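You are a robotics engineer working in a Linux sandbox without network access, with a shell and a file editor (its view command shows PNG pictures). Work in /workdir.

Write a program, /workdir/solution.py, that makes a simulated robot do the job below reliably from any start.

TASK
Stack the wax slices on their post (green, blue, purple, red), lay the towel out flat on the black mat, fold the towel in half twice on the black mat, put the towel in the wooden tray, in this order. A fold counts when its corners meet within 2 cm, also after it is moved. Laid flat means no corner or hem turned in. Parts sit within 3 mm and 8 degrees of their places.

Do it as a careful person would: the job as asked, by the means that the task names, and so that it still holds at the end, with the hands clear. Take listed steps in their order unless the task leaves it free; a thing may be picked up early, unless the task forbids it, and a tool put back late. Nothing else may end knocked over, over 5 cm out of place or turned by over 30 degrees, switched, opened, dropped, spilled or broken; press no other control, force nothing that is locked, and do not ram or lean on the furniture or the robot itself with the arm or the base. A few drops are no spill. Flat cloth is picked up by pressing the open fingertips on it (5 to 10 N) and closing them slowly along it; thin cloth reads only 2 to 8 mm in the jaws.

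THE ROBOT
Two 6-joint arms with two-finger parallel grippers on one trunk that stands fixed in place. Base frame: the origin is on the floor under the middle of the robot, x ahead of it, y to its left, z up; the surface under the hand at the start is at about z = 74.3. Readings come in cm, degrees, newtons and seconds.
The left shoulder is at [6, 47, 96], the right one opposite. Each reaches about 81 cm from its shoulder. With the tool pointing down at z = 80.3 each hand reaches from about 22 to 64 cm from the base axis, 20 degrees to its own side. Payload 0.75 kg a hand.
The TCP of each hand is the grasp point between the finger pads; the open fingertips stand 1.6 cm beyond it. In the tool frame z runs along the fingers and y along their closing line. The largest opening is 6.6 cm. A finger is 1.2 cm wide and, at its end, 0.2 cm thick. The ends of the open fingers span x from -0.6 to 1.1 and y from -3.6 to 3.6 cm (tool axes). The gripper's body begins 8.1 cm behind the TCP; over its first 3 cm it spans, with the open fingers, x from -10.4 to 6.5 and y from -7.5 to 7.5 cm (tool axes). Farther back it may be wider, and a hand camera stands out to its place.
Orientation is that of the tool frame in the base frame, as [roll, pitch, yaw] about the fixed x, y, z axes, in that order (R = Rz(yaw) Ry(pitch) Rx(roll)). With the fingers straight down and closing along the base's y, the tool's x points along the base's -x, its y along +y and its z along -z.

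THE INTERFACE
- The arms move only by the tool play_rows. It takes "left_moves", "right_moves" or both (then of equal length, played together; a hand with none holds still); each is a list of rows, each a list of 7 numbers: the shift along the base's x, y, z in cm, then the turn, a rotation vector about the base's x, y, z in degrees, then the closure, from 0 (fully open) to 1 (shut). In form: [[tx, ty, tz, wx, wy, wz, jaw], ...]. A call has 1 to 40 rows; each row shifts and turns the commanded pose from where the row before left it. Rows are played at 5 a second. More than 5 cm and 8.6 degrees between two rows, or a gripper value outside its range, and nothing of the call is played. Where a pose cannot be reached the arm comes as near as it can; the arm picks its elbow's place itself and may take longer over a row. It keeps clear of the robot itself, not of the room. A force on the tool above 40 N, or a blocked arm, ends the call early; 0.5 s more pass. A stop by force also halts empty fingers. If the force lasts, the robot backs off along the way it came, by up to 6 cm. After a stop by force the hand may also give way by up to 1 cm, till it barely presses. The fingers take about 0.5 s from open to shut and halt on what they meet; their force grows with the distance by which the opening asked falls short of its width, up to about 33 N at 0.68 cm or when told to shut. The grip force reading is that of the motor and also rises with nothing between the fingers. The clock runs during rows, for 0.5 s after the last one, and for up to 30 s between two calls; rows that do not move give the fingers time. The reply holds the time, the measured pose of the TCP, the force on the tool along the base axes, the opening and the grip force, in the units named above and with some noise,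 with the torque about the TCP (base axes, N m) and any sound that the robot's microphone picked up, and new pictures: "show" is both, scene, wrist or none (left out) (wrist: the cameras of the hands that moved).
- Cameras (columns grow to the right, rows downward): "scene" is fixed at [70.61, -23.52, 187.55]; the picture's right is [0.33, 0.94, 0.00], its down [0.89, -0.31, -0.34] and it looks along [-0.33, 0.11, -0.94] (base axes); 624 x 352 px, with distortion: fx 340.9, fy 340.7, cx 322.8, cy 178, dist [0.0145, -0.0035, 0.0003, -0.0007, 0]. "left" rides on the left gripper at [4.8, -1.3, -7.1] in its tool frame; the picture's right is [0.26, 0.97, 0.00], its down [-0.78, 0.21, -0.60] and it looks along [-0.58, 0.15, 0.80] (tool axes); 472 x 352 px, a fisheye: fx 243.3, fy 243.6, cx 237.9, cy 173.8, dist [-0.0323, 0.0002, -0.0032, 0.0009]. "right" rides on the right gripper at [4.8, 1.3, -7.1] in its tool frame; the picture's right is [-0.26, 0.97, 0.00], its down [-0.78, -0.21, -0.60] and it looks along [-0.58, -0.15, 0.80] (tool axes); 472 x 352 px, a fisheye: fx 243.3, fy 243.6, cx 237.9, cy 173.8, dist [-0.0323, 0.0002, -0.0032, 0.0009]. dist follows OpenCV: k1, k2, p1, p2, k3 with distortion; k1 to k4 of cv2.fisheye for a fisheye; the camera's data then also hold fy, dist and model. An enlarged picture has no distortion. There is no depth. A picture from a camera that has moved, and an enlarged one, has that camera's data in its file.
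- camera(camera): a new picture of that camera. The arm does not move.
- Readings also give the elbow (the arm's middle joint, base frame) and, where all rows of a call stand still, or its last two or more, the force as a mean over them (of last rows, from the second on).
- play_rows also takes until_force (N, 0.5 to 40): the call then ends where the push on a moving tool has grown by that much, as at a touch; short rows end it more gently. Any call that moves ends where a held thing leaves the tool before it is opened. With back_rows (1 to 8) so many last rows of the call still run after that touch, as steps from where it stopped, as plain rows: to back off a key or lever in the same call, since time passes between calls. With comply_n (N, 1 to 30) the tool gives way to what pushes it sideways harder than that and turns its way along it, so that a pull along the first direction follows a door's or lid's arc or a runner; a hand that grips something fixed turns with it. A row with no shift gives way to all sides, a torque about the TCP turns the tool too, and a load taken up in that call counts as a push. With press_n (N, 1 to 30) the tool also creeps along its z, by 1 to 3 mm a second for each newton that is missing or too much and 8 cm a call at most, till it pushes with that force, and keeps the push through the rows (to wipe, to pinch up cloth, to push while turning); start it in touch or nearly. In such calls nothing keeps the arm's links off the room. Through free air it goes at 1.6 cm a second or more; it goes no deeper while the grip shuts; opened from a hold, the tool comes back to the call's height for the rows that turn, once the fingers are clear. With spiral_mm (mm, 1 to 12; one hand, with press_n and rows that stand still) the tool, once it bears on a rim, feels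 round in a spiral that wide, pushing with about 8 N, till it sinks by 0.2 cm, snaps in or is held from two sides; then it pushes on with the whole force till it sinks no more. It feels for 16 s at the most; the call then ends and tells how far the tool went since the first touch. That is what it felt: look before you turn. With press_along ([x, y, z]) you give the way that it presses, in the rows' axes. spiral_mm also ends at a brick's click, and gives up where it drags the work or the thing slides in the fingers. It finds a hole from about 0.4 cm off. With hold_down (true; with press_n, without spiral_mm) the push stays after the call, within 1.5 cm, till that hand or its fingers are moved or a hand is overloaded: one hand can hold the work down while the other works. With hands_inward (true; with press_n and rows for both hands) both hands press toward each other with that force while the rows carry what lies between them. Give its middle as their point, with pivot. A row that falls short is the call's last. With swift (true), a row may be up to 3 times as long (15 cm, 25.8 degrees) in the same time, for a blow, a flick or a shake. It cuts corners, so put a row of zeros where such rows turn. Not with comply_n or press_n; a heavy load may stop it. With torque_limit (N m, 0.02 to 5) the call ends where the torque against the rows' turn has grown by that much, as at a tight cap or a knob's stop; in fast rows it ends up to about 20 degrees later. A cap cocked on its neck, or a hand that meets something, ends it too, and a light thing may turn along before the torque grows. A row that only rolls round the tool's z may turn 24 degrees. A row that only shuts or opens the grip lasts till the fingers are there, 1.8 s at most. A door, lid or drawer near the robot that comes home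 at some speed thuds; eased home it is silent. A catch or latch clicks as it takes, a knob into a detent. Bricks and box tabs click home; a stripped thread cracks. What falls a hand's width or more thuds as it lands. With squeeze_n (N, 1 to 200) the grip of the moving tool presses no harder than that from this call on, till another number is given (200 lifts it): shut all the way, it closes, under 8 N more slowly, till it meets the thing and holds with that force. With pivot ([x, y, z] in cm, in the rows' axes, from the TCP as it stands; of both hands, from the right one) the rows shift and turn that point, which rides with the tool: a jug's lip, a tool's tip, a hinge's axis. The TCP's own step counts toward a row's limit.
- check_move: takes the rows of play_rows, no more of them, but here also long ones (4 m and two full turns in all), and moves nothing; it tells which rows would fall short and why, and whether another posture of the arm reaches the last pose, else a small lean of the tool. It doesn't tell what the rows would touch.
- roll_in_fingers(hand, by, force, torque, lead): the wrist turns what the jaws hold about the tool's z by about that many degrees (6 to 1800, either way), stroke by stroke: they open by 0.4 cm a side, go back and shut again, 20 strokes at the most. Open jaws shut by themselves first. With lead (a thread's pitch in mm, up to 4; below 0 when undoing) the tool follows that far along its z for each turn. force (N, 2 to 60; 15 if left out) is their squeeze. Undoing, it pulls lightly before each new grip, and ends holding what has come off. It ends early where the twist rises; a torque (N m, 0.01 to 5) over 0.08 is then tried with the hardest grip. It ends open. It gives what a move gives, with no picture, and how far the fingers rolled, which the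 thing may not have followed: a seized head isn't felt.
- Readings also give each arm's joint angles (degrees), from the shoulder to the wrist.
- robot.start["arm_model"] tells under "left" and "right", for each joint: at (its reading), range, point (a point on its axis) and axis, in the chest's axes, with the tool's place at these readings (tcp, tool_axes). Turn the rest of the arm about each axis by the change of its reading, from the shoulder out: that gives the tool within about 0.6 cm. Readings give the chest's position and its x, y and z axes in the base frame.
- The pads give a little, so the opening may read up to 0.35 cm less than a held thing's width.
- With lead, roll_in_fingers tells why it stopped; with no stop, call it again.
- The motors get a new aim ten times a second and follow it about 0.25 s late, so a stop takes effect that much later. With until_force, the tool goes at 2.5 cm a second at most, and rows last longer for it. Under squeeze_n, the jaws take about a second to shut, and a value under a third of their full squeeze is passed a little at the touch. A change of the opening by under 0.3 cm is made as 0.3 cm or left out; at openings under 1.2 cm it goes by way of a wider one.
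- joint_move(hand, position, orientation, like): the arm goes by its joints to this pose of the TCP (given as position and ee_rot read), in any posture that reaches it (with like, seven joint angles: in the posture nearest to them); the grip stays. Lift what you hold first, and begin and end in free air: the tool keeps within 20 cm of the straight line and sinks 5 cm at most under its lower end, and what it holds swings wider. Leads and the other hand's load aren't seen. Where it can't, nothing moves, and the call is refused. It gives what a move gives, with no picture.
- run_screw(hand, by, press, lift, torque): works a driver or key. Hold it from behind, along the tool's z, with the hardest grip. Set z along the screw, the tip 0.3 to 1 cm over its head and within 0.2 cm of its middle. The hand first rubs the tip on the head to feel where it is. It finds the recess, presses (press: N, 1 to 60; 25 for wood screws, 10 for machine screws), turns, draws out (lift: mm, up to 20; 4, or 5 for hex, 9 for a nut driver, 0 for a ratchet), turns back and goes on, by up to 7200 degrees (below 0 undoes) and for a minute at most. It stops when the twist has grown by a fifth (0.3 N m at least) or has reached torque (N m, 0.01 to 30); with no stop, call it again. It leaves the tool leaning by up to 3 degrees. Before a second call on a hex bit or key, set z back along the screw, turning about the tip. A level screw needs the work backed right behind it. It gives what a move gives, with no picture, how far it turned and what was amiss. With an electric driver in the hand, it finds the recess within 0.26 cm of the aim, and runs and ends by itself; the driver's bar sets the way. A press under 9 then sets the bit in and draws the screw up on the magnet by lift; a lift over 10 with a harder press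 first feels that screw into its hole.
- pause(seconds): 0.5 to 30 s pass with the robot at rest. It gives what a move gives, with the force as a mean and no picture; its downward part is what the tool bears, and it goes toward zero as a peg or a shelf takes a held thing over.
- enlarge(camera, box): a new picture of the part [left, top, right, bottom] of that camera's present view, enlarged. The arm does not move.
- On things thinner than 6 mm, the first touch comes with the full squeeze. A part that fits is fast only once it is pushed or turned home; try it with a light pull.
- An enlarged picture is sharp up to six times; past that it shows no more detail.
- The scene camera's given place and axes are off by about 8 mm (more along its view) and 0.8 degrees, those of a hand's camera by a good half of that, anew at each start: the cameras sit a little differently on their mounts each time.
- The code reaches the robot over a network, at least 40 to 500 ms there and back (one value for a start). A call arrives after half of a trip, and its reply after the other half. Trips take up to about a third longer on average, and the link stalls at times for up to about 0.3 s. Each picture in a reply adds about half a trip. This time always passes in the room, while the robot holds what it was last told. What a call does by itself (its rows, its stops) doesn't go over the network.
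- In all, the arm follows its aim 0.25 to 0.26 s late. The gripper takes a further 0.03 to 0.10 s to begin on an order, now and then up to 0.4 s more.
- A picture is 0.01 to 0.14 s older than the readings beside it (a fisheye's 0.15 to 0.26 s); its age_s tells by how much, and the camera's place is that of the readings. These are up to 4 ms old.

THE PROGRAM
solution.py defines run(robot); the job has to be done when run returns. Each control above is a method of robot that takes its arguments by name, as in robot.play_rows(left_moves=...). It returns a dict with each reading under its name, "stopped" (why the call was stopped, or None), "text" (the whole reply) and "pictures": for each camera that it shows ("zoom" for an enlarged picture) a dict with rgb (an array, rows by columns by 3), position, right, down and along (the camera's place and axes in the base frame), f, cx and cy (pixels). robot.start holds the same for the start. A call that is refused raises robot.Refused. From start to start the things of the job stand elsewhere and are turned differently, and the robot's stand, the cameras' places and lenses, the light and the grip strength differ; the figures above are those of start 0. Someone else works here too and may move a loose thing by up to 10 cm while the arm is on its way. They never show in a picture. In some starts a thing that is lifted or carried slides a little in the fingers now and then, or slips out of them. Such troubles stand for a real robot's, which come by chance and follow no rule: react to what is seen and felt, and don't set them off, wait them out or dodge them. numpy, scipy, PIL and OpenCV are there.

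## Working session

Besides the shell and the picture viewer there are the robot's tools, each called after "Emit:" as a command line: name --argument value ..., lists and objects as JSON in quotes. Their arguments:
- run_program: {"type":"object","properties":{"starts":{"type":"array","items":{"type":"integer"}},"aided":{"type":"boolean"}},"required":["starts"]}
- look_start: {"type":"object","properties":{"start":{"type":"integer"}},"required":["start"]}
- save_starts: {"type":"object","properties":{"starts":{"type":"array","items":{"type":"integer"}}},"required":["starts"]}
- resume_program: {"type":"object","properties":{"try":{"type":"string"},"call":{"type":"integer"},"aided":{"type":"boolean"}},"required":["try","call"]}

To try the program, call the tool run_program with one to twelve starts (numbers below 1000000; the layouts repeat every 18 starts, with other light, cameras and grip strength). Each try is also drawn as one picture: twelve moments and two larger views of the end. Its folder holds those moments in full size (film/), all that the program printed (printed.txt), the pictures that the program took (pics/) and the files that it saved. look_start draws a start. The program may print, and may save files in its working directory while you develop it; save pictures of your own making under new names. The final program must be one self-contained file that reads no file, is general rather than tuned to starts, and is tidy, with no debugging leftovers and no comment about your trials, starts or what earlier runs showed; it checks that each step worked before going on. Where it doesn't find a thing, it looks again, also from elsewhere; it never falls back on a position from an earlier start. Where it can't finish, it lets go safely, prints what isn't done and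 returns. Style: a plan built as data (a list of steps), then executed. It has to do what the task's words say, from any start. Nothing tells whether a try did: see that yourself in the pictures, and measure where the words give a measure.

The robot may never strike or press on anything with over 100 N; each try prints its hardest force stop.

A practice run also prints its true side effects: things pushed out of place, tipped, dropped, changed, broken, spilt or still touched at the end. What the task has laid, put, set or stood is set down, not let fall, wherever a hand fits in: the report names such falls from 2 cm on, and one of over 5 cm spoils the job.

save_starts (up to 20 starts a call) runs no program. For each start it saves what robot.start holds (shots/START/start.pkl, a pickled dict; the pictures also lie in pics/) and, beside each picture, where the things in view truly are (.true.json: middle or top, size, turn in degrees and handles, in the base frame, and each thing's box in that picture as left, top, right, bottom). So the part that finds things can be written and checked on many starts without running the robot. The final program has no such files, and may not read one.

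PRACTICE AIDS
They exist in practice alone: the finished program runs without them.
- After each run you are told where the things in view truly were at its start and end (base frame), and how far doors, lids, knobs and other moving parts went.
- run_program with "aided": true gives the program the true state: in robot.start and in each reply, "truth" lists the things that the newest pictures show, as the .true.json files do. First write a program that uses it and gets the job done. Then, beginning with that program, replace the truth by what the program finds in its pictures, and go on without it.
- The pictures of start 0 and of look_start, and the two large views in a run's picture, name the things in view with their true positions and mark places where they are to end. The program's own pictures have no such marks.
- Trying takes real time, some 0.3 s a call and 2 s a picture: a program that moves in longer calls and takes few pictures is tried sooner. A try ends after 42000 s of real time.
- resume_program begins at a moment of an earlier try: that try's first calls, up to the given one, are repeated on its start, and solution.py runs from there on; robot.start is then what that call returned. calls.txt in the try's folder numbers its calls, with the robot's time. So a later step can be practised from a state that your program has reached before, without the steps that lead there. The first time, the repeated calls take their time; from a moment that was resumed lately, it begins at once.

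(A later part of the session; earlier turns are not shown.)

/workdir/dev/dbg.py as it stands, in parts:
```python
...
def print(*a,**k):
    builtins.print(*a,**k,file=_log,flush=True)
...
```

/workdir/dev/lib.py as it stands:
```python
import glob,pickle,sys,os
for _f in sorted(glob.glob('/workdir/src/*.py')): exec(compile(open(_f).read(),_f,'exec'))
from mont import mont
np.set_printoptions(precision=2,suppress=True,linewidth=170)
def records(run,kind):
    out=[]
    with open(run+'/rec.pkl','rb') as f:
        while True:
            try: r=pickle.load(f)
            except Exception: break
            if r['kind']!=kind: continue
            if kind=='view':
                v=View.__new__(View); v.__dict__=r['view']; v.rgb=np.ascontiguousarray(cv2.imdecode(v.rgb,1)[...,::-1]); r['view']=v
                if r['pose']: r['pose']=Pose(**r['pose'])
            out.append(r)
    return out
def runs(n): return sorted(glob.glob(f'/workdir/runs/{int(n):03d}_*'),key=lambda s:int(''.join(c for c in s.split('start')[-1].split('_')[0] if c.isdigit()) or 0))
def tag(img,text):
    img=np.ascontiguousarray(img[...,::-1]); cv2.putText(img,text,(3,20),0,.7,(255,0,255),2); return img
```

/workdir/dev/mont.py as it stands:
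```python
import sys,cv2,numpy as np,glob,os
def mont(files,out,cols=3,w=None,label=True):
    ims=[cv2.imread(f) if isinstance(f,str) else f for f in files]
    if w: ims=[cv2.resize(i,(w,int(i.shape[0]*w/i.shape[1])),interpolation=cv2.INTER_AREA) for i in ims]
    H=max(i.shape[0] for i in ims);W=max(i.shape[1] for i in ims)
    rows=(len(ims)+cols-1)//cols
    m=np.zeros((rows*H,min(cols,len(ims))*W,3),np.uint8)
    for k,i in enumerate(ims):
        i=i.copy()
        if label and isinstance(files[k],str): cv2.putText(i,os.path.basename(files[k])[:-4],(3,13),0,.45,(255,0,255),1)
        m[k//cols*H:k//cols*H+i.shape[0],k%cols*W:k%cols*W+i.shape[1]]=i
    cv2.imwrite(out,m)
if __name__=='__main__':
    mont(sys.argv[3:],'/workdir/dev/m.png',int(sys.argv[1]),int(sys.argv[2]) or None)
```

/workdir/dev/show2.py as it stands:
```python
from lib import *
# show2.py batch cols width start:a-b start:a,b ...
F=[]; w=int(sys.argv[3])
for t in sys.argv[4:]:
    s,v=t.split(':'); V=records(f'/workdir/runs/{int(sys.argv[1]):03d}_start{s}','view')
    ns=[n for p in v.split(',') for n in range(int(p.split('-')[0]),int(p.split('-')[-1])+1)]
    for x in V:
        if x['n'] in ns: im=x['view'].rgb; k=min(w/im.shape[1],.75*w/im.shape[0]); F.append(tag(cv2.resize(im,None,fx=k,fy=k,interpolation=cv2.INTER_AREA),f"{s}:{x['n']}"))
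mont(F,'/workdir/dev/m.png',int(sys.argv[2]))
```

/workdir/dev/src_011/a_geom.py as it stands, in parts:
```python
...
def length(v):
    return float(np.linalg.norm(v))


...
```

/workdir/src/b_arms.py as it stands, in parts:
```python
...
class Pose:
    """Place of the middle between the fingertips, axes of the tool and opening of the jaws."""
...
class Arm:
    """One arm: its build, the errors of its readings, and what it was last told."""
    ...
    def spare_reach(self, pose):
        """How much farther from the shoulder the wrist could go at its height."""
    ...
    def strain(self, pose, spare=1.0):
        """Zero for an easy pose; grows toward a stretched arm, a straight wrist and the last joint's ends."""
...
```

View /workdir/dev/m.png

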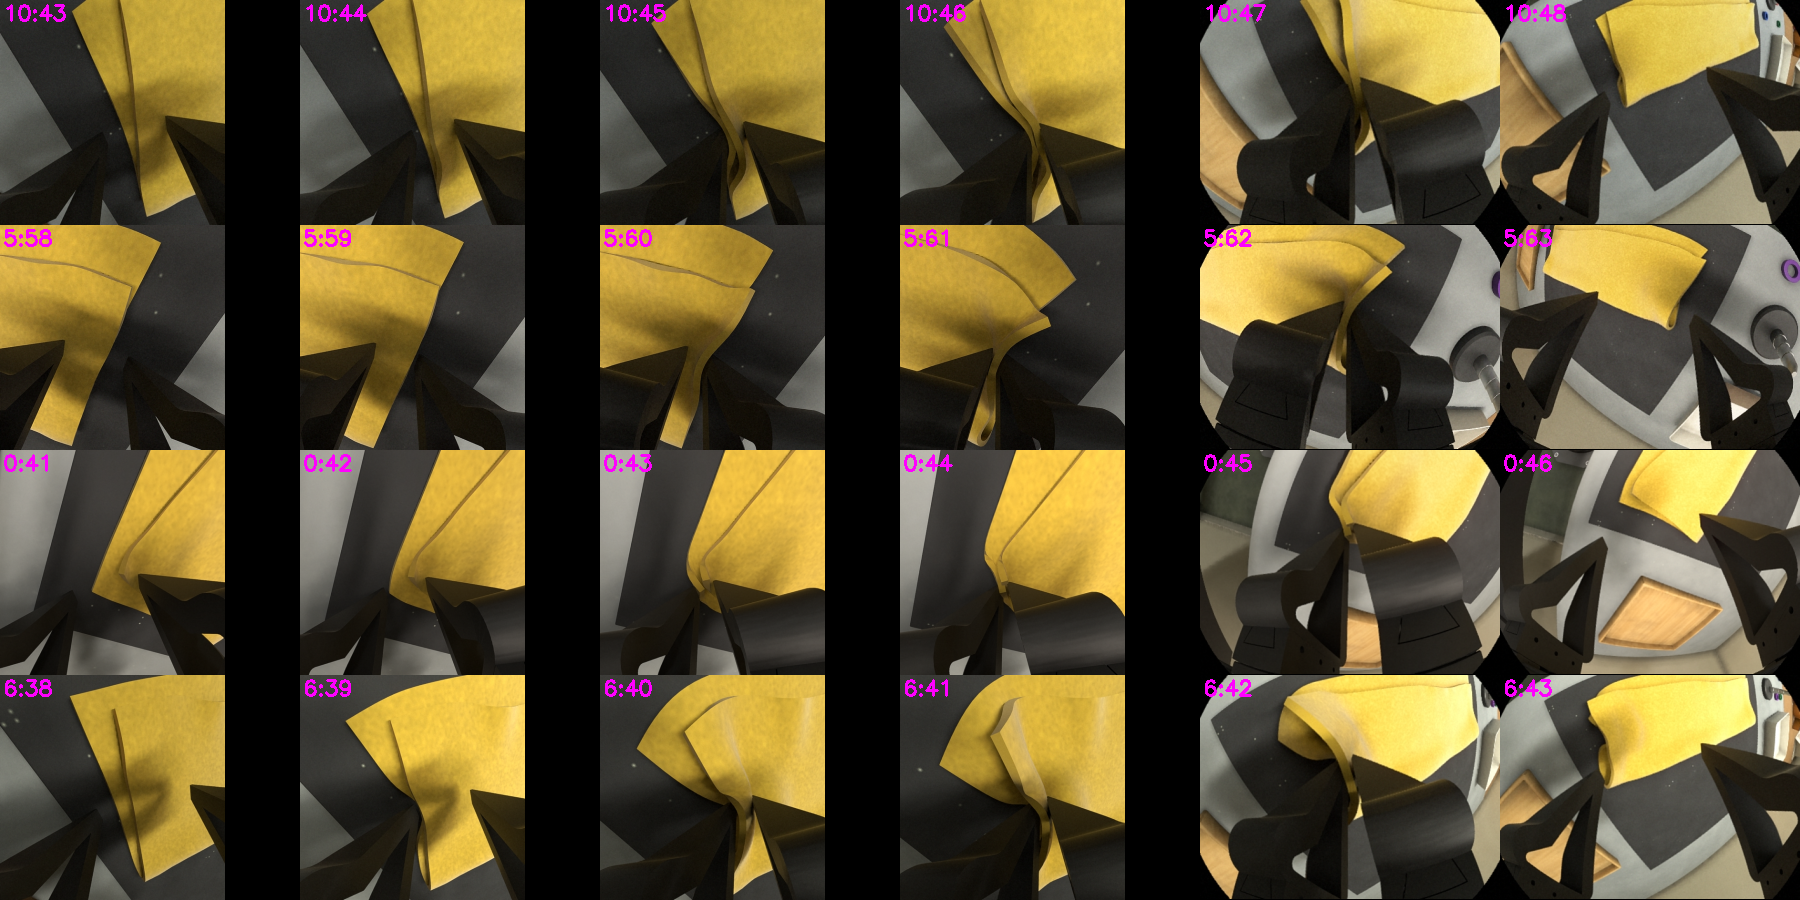

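```bash
cd /workdir/dev; cat > pin.py <<'E'
from lib import *
import re
for b in sys.argv[1:]:
  R=[]
  for r in runs(b):
    L=open(r+'/log.txt').read().split('STEP lab')[0].split('STEP second')[0].split('\n')
    for i,l in enumerate(L):
        if 'press_n' in l and not l.startswith('  #28 '):
            a=l.split()[3]; prev=[x for x in L[:i] if re.match(r'  #\d+ t=\S+ rt=\d+ '+a,x)][-1]; nxt=[x for x in L[i+1:] if re.match(r'  #\d+ t=\S+ rt=\d+ '+a,x)][0]
            g=lambda s,k:np.array(re.search(k+r' \[(.*?)\]',s)[1].split(),float); n=lambda s,k:float(re.search(k+r'(\S+)',s)[1])
            R.append([g(prev,'F')[2],g(l,'F')[2],g(prev,'at')[2],g(l,'at')[2],length((g(l,'at')-g(prev,'at'))[:2]),n(l,' l='),n(l,'op '),n(l,'gf '),n(nxt,'op '),n(nxt,'gf ')])
  R=np.array(R); flat=(R[:,7]>20)&(R[:,6]>.1); miss=R[:,8]<.1
  for name,m in (('firm',flat),('soft',~flat&~miss),('miss',miss)): print(b,name,m.sum(),R[m].mean(0))
E
python3 pin.py 10 11 12; grep -h -B3 -A3 "left the tool" ../runs/012_start1/log.txt | cut -c1-330 | head -12; grep -h "out of reach" ../runs/012_start{0,1,2,16}/log.txt | cut -c1-90,150-330 | awk 'NR%2'
```

```text
10 firm 88 [12.26  9.13 74.94 74.96  0.75  7.65  0.28 30.56  0.27 30.55]
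10 soft 2 [ 6.2   9.95 75.12 75.12  0.85 24.    0.5   7.8   0.39 19.15]
10 miss 7 [13.8   9.21 75.04 74.94  0.5   7.    0.   24.73  0.   24.87]
11 firm 82 [12.38  9.6  75.06 74.96  0.65  8.54  0.3  30.29  0.28 30.3 ]
11 soft 3 [13.8   9.47 75.29 75.    0.59 13.33  0.43  7.53  0.43  7.07]
11 miss 15 [12.09  8.42 75.1  75.05  0.79  7.07  0.   23.07  0.   23.18]
12 firm 33 [ 9.    8.46 75.06 75.03  1.09 12.42  0.36 29.68  0.35 29.65]
12 soft 73 [ 8.56  8.73 75.04 75.02  1.06 11.53  0.45  7.65  0.36 10.56]
12 miss 15 [ 8.17  8.28 75.79 75.5   1.14 15.    0.05  8.21  0.01 10.93]
HOLD 0 right [-1.76  2.5 ] [-0.38  1.97] 0.4
  #53 t=98.9 rt=553 l n=14 at [ 35.37  10.   110.46] f=-80 l=21 err [ 0.58 -1.42  1.17 -0.56 -0.98  0.56] F [ 6.6 -8.1  4. ] op 0.51 gf 3.7  
  #53 t=98.9 rt=553 r n=14 at [ 35.75 -16.06 111.33] f=80 l=22 err [ 0.92  1.08  2.04  1.52 -0.03  0.48] F [8.  6.  5.4] op 0.37 gf 4.1  
  #54 t=103.1 rt=582 l n=15 at [ 35.71  17.4  110.86] f=-79 l=21 err [ 0.93 -1.27  1.56 -0.55 -0.93  0.89] F [-1.2  1.4 -1. ] op 0.2 gf 27.0 {'until_force': 6} ['stopped in row 15 (right hand): the held thing left the tool; the commanded pose is now the measured one']
  #54 t=103.1 rt=582 r n=15 at [ 36.08 -23.48 111.67] f=80 l=22 err [ 1.26  0.92  2.38  2.12 -0.11 -0.02] F [-0.2  1.3  0.1] op 0.0 gf 21.6 {'until_force': 6} ['stopped in row 15 (right hand): the held thing left the tool; the commanded pose is now the measured one']
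TAUT 40.89216969805966
  #55 t=108.2 rt=616 l n=22 at [58.74 15.78 76.97] f=-46 l=13 err [-0.75  0.17 -0.29  0.99  0.3  -0.85] F [-11.3   6.5   2.1] op 0.2 gf 27.3  
  #55 t=108.2 rt=616 r n=22 at [ 58.57 -21.44  76.89] f=46 l=7 err [-0.94 -0.07 -0.41 -0.68  0.39  0.69] F [-12.7  -6.    1.6] op 0.0 gf 20.9  
  #83 t=172.3 rt=951 l n=5 at [ 26.58 -11.04  80.65] f=-20 l=43 err [-5.44  2.32  3.9   1.and out of reach, approached as far as the arm can: row 1 (row 1: the arm would meet the robot's body; short by 0.7 cm and 0.0 degrees)"]
  #84 t=173.3 rt=953 l n=8 at [ 26.59 -11.07  80.64] f=-20 l=43 err [-5.44  2.25  5.99  1.and out of reach, approached as far as the arm can: row 1 (row 1: the arm would meet the robot's body; short by 1.1 cm and 0.0 degrees)"]
  #67 t=131.0 rt=746 l n=33 at [56.2  11.3  90.76] f=50 l=14 err [ 20.78   1.99 -18.64  -6ft hand out of reach, approached as far as the arm can: row 11 (row 11: the arm is stretched; short by 1.2 cm and 7.0 degrees)', 'right hand out of reach, approached as far as the a
  #81 t=167.8 rt=958 l n=22 at [46.84 -0.54 91.54] f=-97 l=30 err [ 11.22  -7.22 -18.41  -'right hand out of reach, approached as far as the arm can: row 8 (row 8: the arm is stretched; short by 0.7 cm and 3.0 degrees)']
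  #84 t=178.6 rt=1038 l n=5 at [68.53  5.96 76.02] f=-43 l=52 err [-0.63  0.23  0.3  -4.92hand out of reach, approached as far as the arm can: row 3 (row 3: joint 2 at its end (1 is at the shoulder); short by 0.4 cm and 2.0 degrees)']
  #95 t=204.4 rt=1158 l n=26 at [44.74  1.73 90.45] f=2 l=7 err [  9.56  -8.44 -18.7    5. hand out of reach, approached as far as the arm can: row 10 (row 10: the arm is stretched; short by 1.5 cm and 7.0 degrees)']
  #154 t=340.8 rt=1683 l n=5 at [68.63  6.33 75.83] f=-42 l=52 err [-0.47  0.19  0.22 -3.0and out of reach, approached as far as the arm can: row 4 (row 4: joint 2 at its end (1 is at the shoulder); short by 0.7 cm and 5.0 degrees)']
  #67 t=143.2 rt=798 l n=22 at [56.42  9.24 90.86] f=-141 l=12 err [ 21.35   1.91 -18.38  left hand out of reach, approached as far as the arm can: row 8 (row 8: the arm is stretched; short by 0.8 cm and 4.0 degrees)']
  #159 t=333.8 rt=1522 l n=25 at [65.81  0.65 77.15] f=-47 l=58 err [-1.8  -0.11 -0.09  0.and out of reach, approached as far as the arm can: row 25 (row 25: joint 2 at its end (1 is at the shoulder); short by 1.0 cm and 1.0 degrees)']
  #160 t=335.1 rt=1530 l n=4 at [66.04  0.81 77.16] f=-46 l=57 err [ -3.33  -0.26   1.74 -eft hand out of reach, approached as far as the arm can: row 1 (row 1: joint 2 at its end (1 is at the shoulder); short by 1.2 cm and 5.0 degrees)']
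  #161 t=336.8 rt=1538 l n=12 at [66.34  1.2  77.06] f=-46 l=57 err [ -0.67  -1.15  -7.71 left hand out of reach, approached as far as the arm can: row 1 (row 1: joint 2 at its end (1 is at the shoulder); short by 1.0 cm and 5.0 degrees)']
  #53 t=96.3 rt=538 l n=21 at [49.38  3.4  92.06] f=-135 l=10 err [ 19.73   0.39 -17.3   1ft hand out of reach, approached as far as the arm can: row 8 (row 8: the arm is stretched; short by 0.8 cm and 3.0 degrees)']
```

```bash
cd /workdir/dev; cat > dbgmove.py <<'E'
from lib import *
import re
r=f'/workdir/runs/{int(sys.argv[1]):03d}_start{sys.argv[2]}'; call=int(sys.argv[3])
st=pickle.load(open(r+'/state.pkl','rb')); A={a:Arm(a,st) for a in ('left','right')}
M=records(r,'move'); calls=[int(c) for c in re.findall(r'#(\d+) t=',open(r+'/log.txt').read())]
for m,c in zip(M,calls):
    if c==call and m['arm'][0] in sys.argv[4]:
        a=A[m['arm']]; print(m['arm'],m['q'],m['stopped'])
        for i,p in enumerate([m['before'][0]]+m['cmds'][:int(sys.argv[5])]+[m['read']]):
            p=Pose(**p); print(i,p.place,p.axes[:,2],round(p.facing),round(a.spare_reach(p),1),round(a.strain(p),1))
E
python3 dbgmove.py 12 1 67 l 13; python3 dbgmove.py 12 16 53 lr 10;  grep -h "#53 " ../runs/012_start16/log.txt | cut -c130-400
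```

```text
left [32.7, 62.9, 0.0, 13.9, 5.5, 96.7, 80.7] out of reach
0 [58.92 13.57 75.66] [ 0.11 -0.25 -0.96] -258 2.0 0.0
1 [58.98 13.59 78.16] [ 0.11 -0.25 -0.96] -258 2.3 0.0
2 [59.05 13.61 80.66] [ 0.11 -0.24 -0.96] -258 2.3 0.0
3 [58.62 13.51 81.53] [ 0.07 -0.23 -0.97] -265 1.6 0.0
4 [58.19 13.38 82.43] [ 0.03 -0.2  -0.98] 89 0.9 0.1
5 [57.71 13.21 83.31] [ 0.02 -0.19 -0.98] 81 0.9 0.1
6 [57.23 13.04 84.2 ] [ 0.02 -0.18 -0.98] 74 0.9 0.1
7 [56.75 12.86 85.11] [ 0.03 -0.17 -0.99] 67 1.1 0.0
8 [56.31 12.69 86.04] [ 0.02 -0.13 -0.99] 60 0.6 0.4
9 [55.82 12.51 86.96] [ 0.04 -0.12 -0.99] 53 0.9 0.1
10 [55.36 12.33 87.9 ] [ 0.05 -0.09 -0.99] 46 0.6 0.4
11 [54.89 12.14 88.85] [ 0.06 -0.06 -1.  ] 39 0.5 0.5
12 [54.41 11.95 89.79] [ 0.07 -0.04 -1.  ] 32 0.4 0.6
13 [53.93 11.76 90.72] [ 0.09 -0.02 -1.  ] 25 0.5 0.5
14 [56.05 12.06 89.87] [ 0.04 -0.14 -0.99] 47 -0.0 1.0
left [45.9, 61.0, 0.0, 14.6, -3.0, 96.7, -85.5] out of reach
0 [52.02  5.74 76.45] [ 0.3   0.1  -0.95] -167 1.2 0.0
1 [52.03  5.72 78.95] [ 0.3   0.1  -0.95] -167 1.4 0.0
2 [52.04  5.69 81.45] [ 0.3   0.1  -0.95] -167 1.4 0.0
3 [51.51  5.49 83.05] [ 0.26  0.09 -0.96] -160 1.0 0.0
4 [50.98  5.28 84.64] [ 0.22  0.07 -0.97] -154 0.7 0.3
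5 [50.46  5.08 86.24] [ 0.18  0.04 -0.98] -147 0.6 0.4
6 [49.93  4.89 87.83] [ 0.15 -0.   -0.99] -141 0.7 0.3
7 [49.41  4.69 89.42] [ 0.13 -0.06 -0.99] -134 1.0 0.0
8 [48.89  4.49 91.02] [ 0.08 -0.1  -0.99] -128 0.7 0.3
9 [48.36  4.3  92.62] [ 0.05 -0.15 -0.99] -121 0.7 0.3
10 [47.84  4.1  94.21] [ 0.03 -0.21 -0.98] -115 1.0 0.0
11 [49.51  4.2  91.47] [ 0.13 -0.06 -0.99] -131 0.0 1.0
right [20.0, 23.3, 0.0, 81.5, 4.5, 68.3, -48.8] out of reach
0 [ 54.63 -30.47  77.28] [ 0.01 -0.03 -1.  ] 59 8.4 0.0
1 [ 54.67 -30.48  79.77] [ 0.01 -0.03 -1.  ] 59 8.5 0.0
2 [ 54.7  -30.49  82.27] [ 0.01 -0.04 -1.  ] 58 8.4 0.0
3 [ 54.   -30.33  83.81] [ 0.03 -0.01 -1.  ] 60 9.2 0.0
4 [ 53.3  -30.17  85.36] [ 0.04  0.01 -1.  ] 62 10.0 0.0
5 [ 52.61 -30.01  86.9 ] [ 0.05  0.03 -1.  ] 63 10.7 0.0
6 [ 51.91 -29.86  88.43] [ 0.06  0.05 -1.  ] 65 11.4 0.0
7 [ 51.22 -29.7   89.97] [ 0.07  0.08 -0.99] 66 12.0 0.0
8 [ 50.53 -29.55  91.5 ] [ 0.08  0.1  -0.99] 68 12.5 0.0
9 [ 49.83 -29.39  93.03] [ 0.09  0.13 -0.99] 69 13.0 0.0
10 [ 49.14 -29.24  94.56] [ 0.09  0.15 -0.98] 71 13.4 0.0
11 [ 51.34 -29.04  92.07] [ 0.09  0.11 -0.99] 67 11.6 0.0
op 0.42 gf 8.4  ['left hand out of reach, approached as far as the arm can: row 8 (row 8: the arm is stretched; short by 0.8 cm and 3.0 degrees)']
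op 0.39 gf 33.4  ['left hand out of reach, approached as far as the arm can: row 8 (row 8: the arm is stretched; short by 0.8 cm and 3.0 degrees)']
```

```bash
cd /workdir/dev; tail -22 ../runs/012_start14/log.txt | cut -c1-150; grep -A14 "#104 " ../runs/012_start1/log.txt | cut -c1-150 | tail -14; python3 show2.py 12 5 360 14:19-21 1:27-29 2:24-26
```

```text
  #127 t=257.3 rt=1076 l n=2 at [42.97 22.51 82.84] f=-133 l=0 err [-0.11 -0.06 -0.06  0.28  0.03 -0.3 ] F [-1.1  0.1  2.5] op 6.59 gf 0.1  
  #127 t=257.3 rt=1076 r n=2 at [45.89 -0.45 81.1 ] f=5 l=38 err [-0.   -0.04 -0.11 -0.07 -0.02  0.03] F [0.8 0.9 2.9] op 6.59 gf 0.0  
  #128 t=262.8 rt=1086 l n=24 at [28.64 60.42 99.44] f=30 l=2 err [-0.36 -0.56 -0.56 -0.15  1.57 -1.05] F [-1.6 -0.7 -2.7] op 6.59 gf 0.1  
  #128 t=262.8 rt=1086 r n=24 at [ 29.04 -41.52 100.14] f=12 l=1 err [ 0.05  0.49  0.13  0.42  0.26 -0.26] F [5.4 2.  1.2] op 6.59 gf 0.1  
  #129 t=264.0 rt=1087 l n=2 at [28.66 60.45 99.48] f=30 l=2 err [-0.34 -0.53 -0.52 -0.15  1.57 -0.95] F [-2.3 -1.6 -2.8] op 6.59 gf 0.1  
  #129 t=264.0 rt=1087 r n=2 at [ 29.   -41.53 100.14] f=12 l=1 err [ 0.02  0.48  0.13  0.4   0.36 -0.26] F [4.8 1.4 0.7] op 6.59 gf 0.1  
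  #130 view 50 scene [[40.6, 18.7, 74.6], [40.1, 6.7, 74.7], [49.6, -1.2, 74.6], [42.8, 17.4, 74.9]] 0.37 81.7
FLAT? [26.93 18.25] 88.1211929321289 335.7627004796633 [(array([41.05,  7.32]), 0.0), (array([47.75,  4.62]), 0.0), (array([50.  , -1.09]), 0.63), (ar
  #131 t=270.8 rt=1100 l n=25 at [42.56 22.23 82.75] f=-129 l=0 err [-0.19 -0.11 -0.1   0.13 -0.11  0.29] F [ 0.6 -0.1  1.7] op 4.01 gf 0.0  
  #131 t=270.8 rt=1100 r n=25 at [45.95 -0.49 80.95] f=5 l=38 err [-0.06 -0.03 -0.2  -0.54  0.11  0.09] F [-2.  -1.5  2.7] op 4.01 gf 0.0  
  #132 view 51 left [[40.6, 18.7, 74.6], [40.1, 6.7, 74.7], [49.6, -1.2, 74.6], [42.8, 17.4, 74.9]] 0.37 81.7
CORRECT left [42.12 23.28] None
  #133 view 52 right [[40.6, 18.7, 74.6], [40.1, 6.7, 74.7], [49.6, -1.2, 74.6], [42.8, 17.4, 74.9]] 0.37 81.7
CORRECT right [50.   -1.09] None
  #134 t=272.8 rt=1105 l n=2 at [42.5  22.25 82.57] f=-129 l=0 err [-0.06  0.03 -0.18 -0.08  0.05 -0.4 ] F [ 1.3 -1.   1.6] op 6.59 gf 0.2  
  #134 t=272.8 rt=1105 r n=2 at [45.96 -0.42 80.89] f=5 l=38 err [ 0.    0.08 -0.06  0.09 -0.09  0.16] F [-1.9 -1.6  2.2] op 6.59 gf 0.0  
  #135 t=278.4 rt=1114 l n=24 at [28.78 60.6  99.52] f=30 l=1 err [-0.22 -0.39 -0.48 -0.09  1.48 -1.65] F [-2.9 -1.1 -3.3] op 6.59 gf 0.0  
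  #135 t=278.4 rt=1114 r n=24 at [ 29.2  -41.41 100.35] f=12 l=1 err [ 0.21  0.6   0.32  0.83  0.26 -0.47] F [4.4 1.7 1.2] op 6.59 gf 0.1  
  #136 t=279.5 rt=1116 l n=2 at [28.8  60.61 99.56] f=30 l=1 err [-0.19 -0.38 -0.44 -0.03  1.4  -1.64] F [-3.4 -1.4 -3.3] op 6.59 gf 0.0  
  #136 t=279.5 rt=1116 r n=2 at [ 29.07 -41.43 100.41] f=12 l=1 err [ 0.08  0.58  0.38  0.91  0.38 -0.37] F [5.  2.7 0.7] op 6.59 gf 0.0  
  #137 view 53 scene [[40.6, 18.7, 74.6], [40.1, 6.7, 74.7], [49.6, -1.2, 74.6], [42.8, 17.4, 74.9]] 0.37 81.7
FLAT? [26.93 18.25] 88.11096954345703 335.5183008488659 [(array([41.04,  7.32]), 0.0), (array([43.44,  5.7 ]), 0.01), (array([47.75,  4.74]), 0.0), (a
CORRECT right [ 68.39 -13.6 ] None
  #105 t=231.1 rt=1276 l n=2 at [46.95  0.35 81.88] f=-79 l=32 err [-0.01 -0.04 -0.03 -0.08 -0.18 -0.29] F [ 0.3 -1.   2.7] op 6.58 gf 0.0  
  #105 t=231.1 rt=1276 r n=2 at [ 64.01 -16.48  80.59] f=41 l=42 err [ 0.18 -0.02  0.1   0.   -0.54 -0.14] F [1.6 0.5 2.5] op 6.6 gf 0.1  
  #106 t=235.3 rt=1285 l n=18 at [ 28.38  60.27 100.2 ] f=31 l=0 err [-0.6  -0.7   0.22  0.49  0.07 -0.64] F [-3.5 -2.4 -2.4] op 6.58 gf 0.1  
  #106 t=235.3 rt=1285 r n=18 at [ 29.54 -42.09 100.97] f=13 l=1 err [ 0.55 -0.09  0.97 -0.24 -0.66  0.44] F [5.5 2.1 1.5] op 6.6 gf 0.0  
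  #107 t=236.4 rt=1286 l n=2 at [ 28.47  60.31 100.25] f=31 l=0 err [-0.52 -0.66  0.27  0.22  0.38 -0.64] F [-4.3 -2.1 -2.3] op 6.58 gf 0.0  
  #107 t=236.4 rt=1286 r n=2 at [ 29.41 -42.12 100.96] f=13 l=1 err [ 0.41 -0.12  0.96 -0.27 -0.57  0.54] F [5.  1.8 1.8] op 6.6 gf 0.0  
  #108 view 30 scene [[46.1, -3.5, 74.6], [69.5, 9.9, 75.3], [59.2, 0.3, 74.6], [61.9, -9.3, 77.0]] 0.34 79.9
FLAT? [26.46 21.02] 19.0133056640625 306.67888339641786 [(array([ 56.99, -11.3 ]), 0.0), (array([ 59.85, -15.21]), 0.71), (array([ 68.52, -13.56]), 0.
  #109 t=242.8 rt=1299 l n=19 at [46.49 -0.21 81.79] f=-79 l=32 err [-0.06 -0.08  0.16  0.02 -0.13  0.19] F [ 0.5 -1.1  2.6] op 3.98 gf 0.0  
  #109 t=242.8 rt=1299 r n=19 at [ 63.7  -16.45  80.65] f=43 l=42 err [-0.14 -0.08 -0.14  0.02 -0.23  0.08] F [-3.5 -0.9  2.3] op 4.0 gf 0.1  
  #110 view 31 left [[46.1, -3.5, 74.6], [69.5, 9.9, 75.3], [59.2, 0.3, 74.6], [61.9, -9.3, 77.0]] 0.34 79.9
CORRECT left [46.22 -4.17] [46.32 -4.62]
  #111 view 32 right [[46.1, -3.5, 74.6], [69.5, 9.9, 75.3], [59.2, 0.3, 74.6], [61.9, -9.3, 77.0]] 0.34 79.9
```

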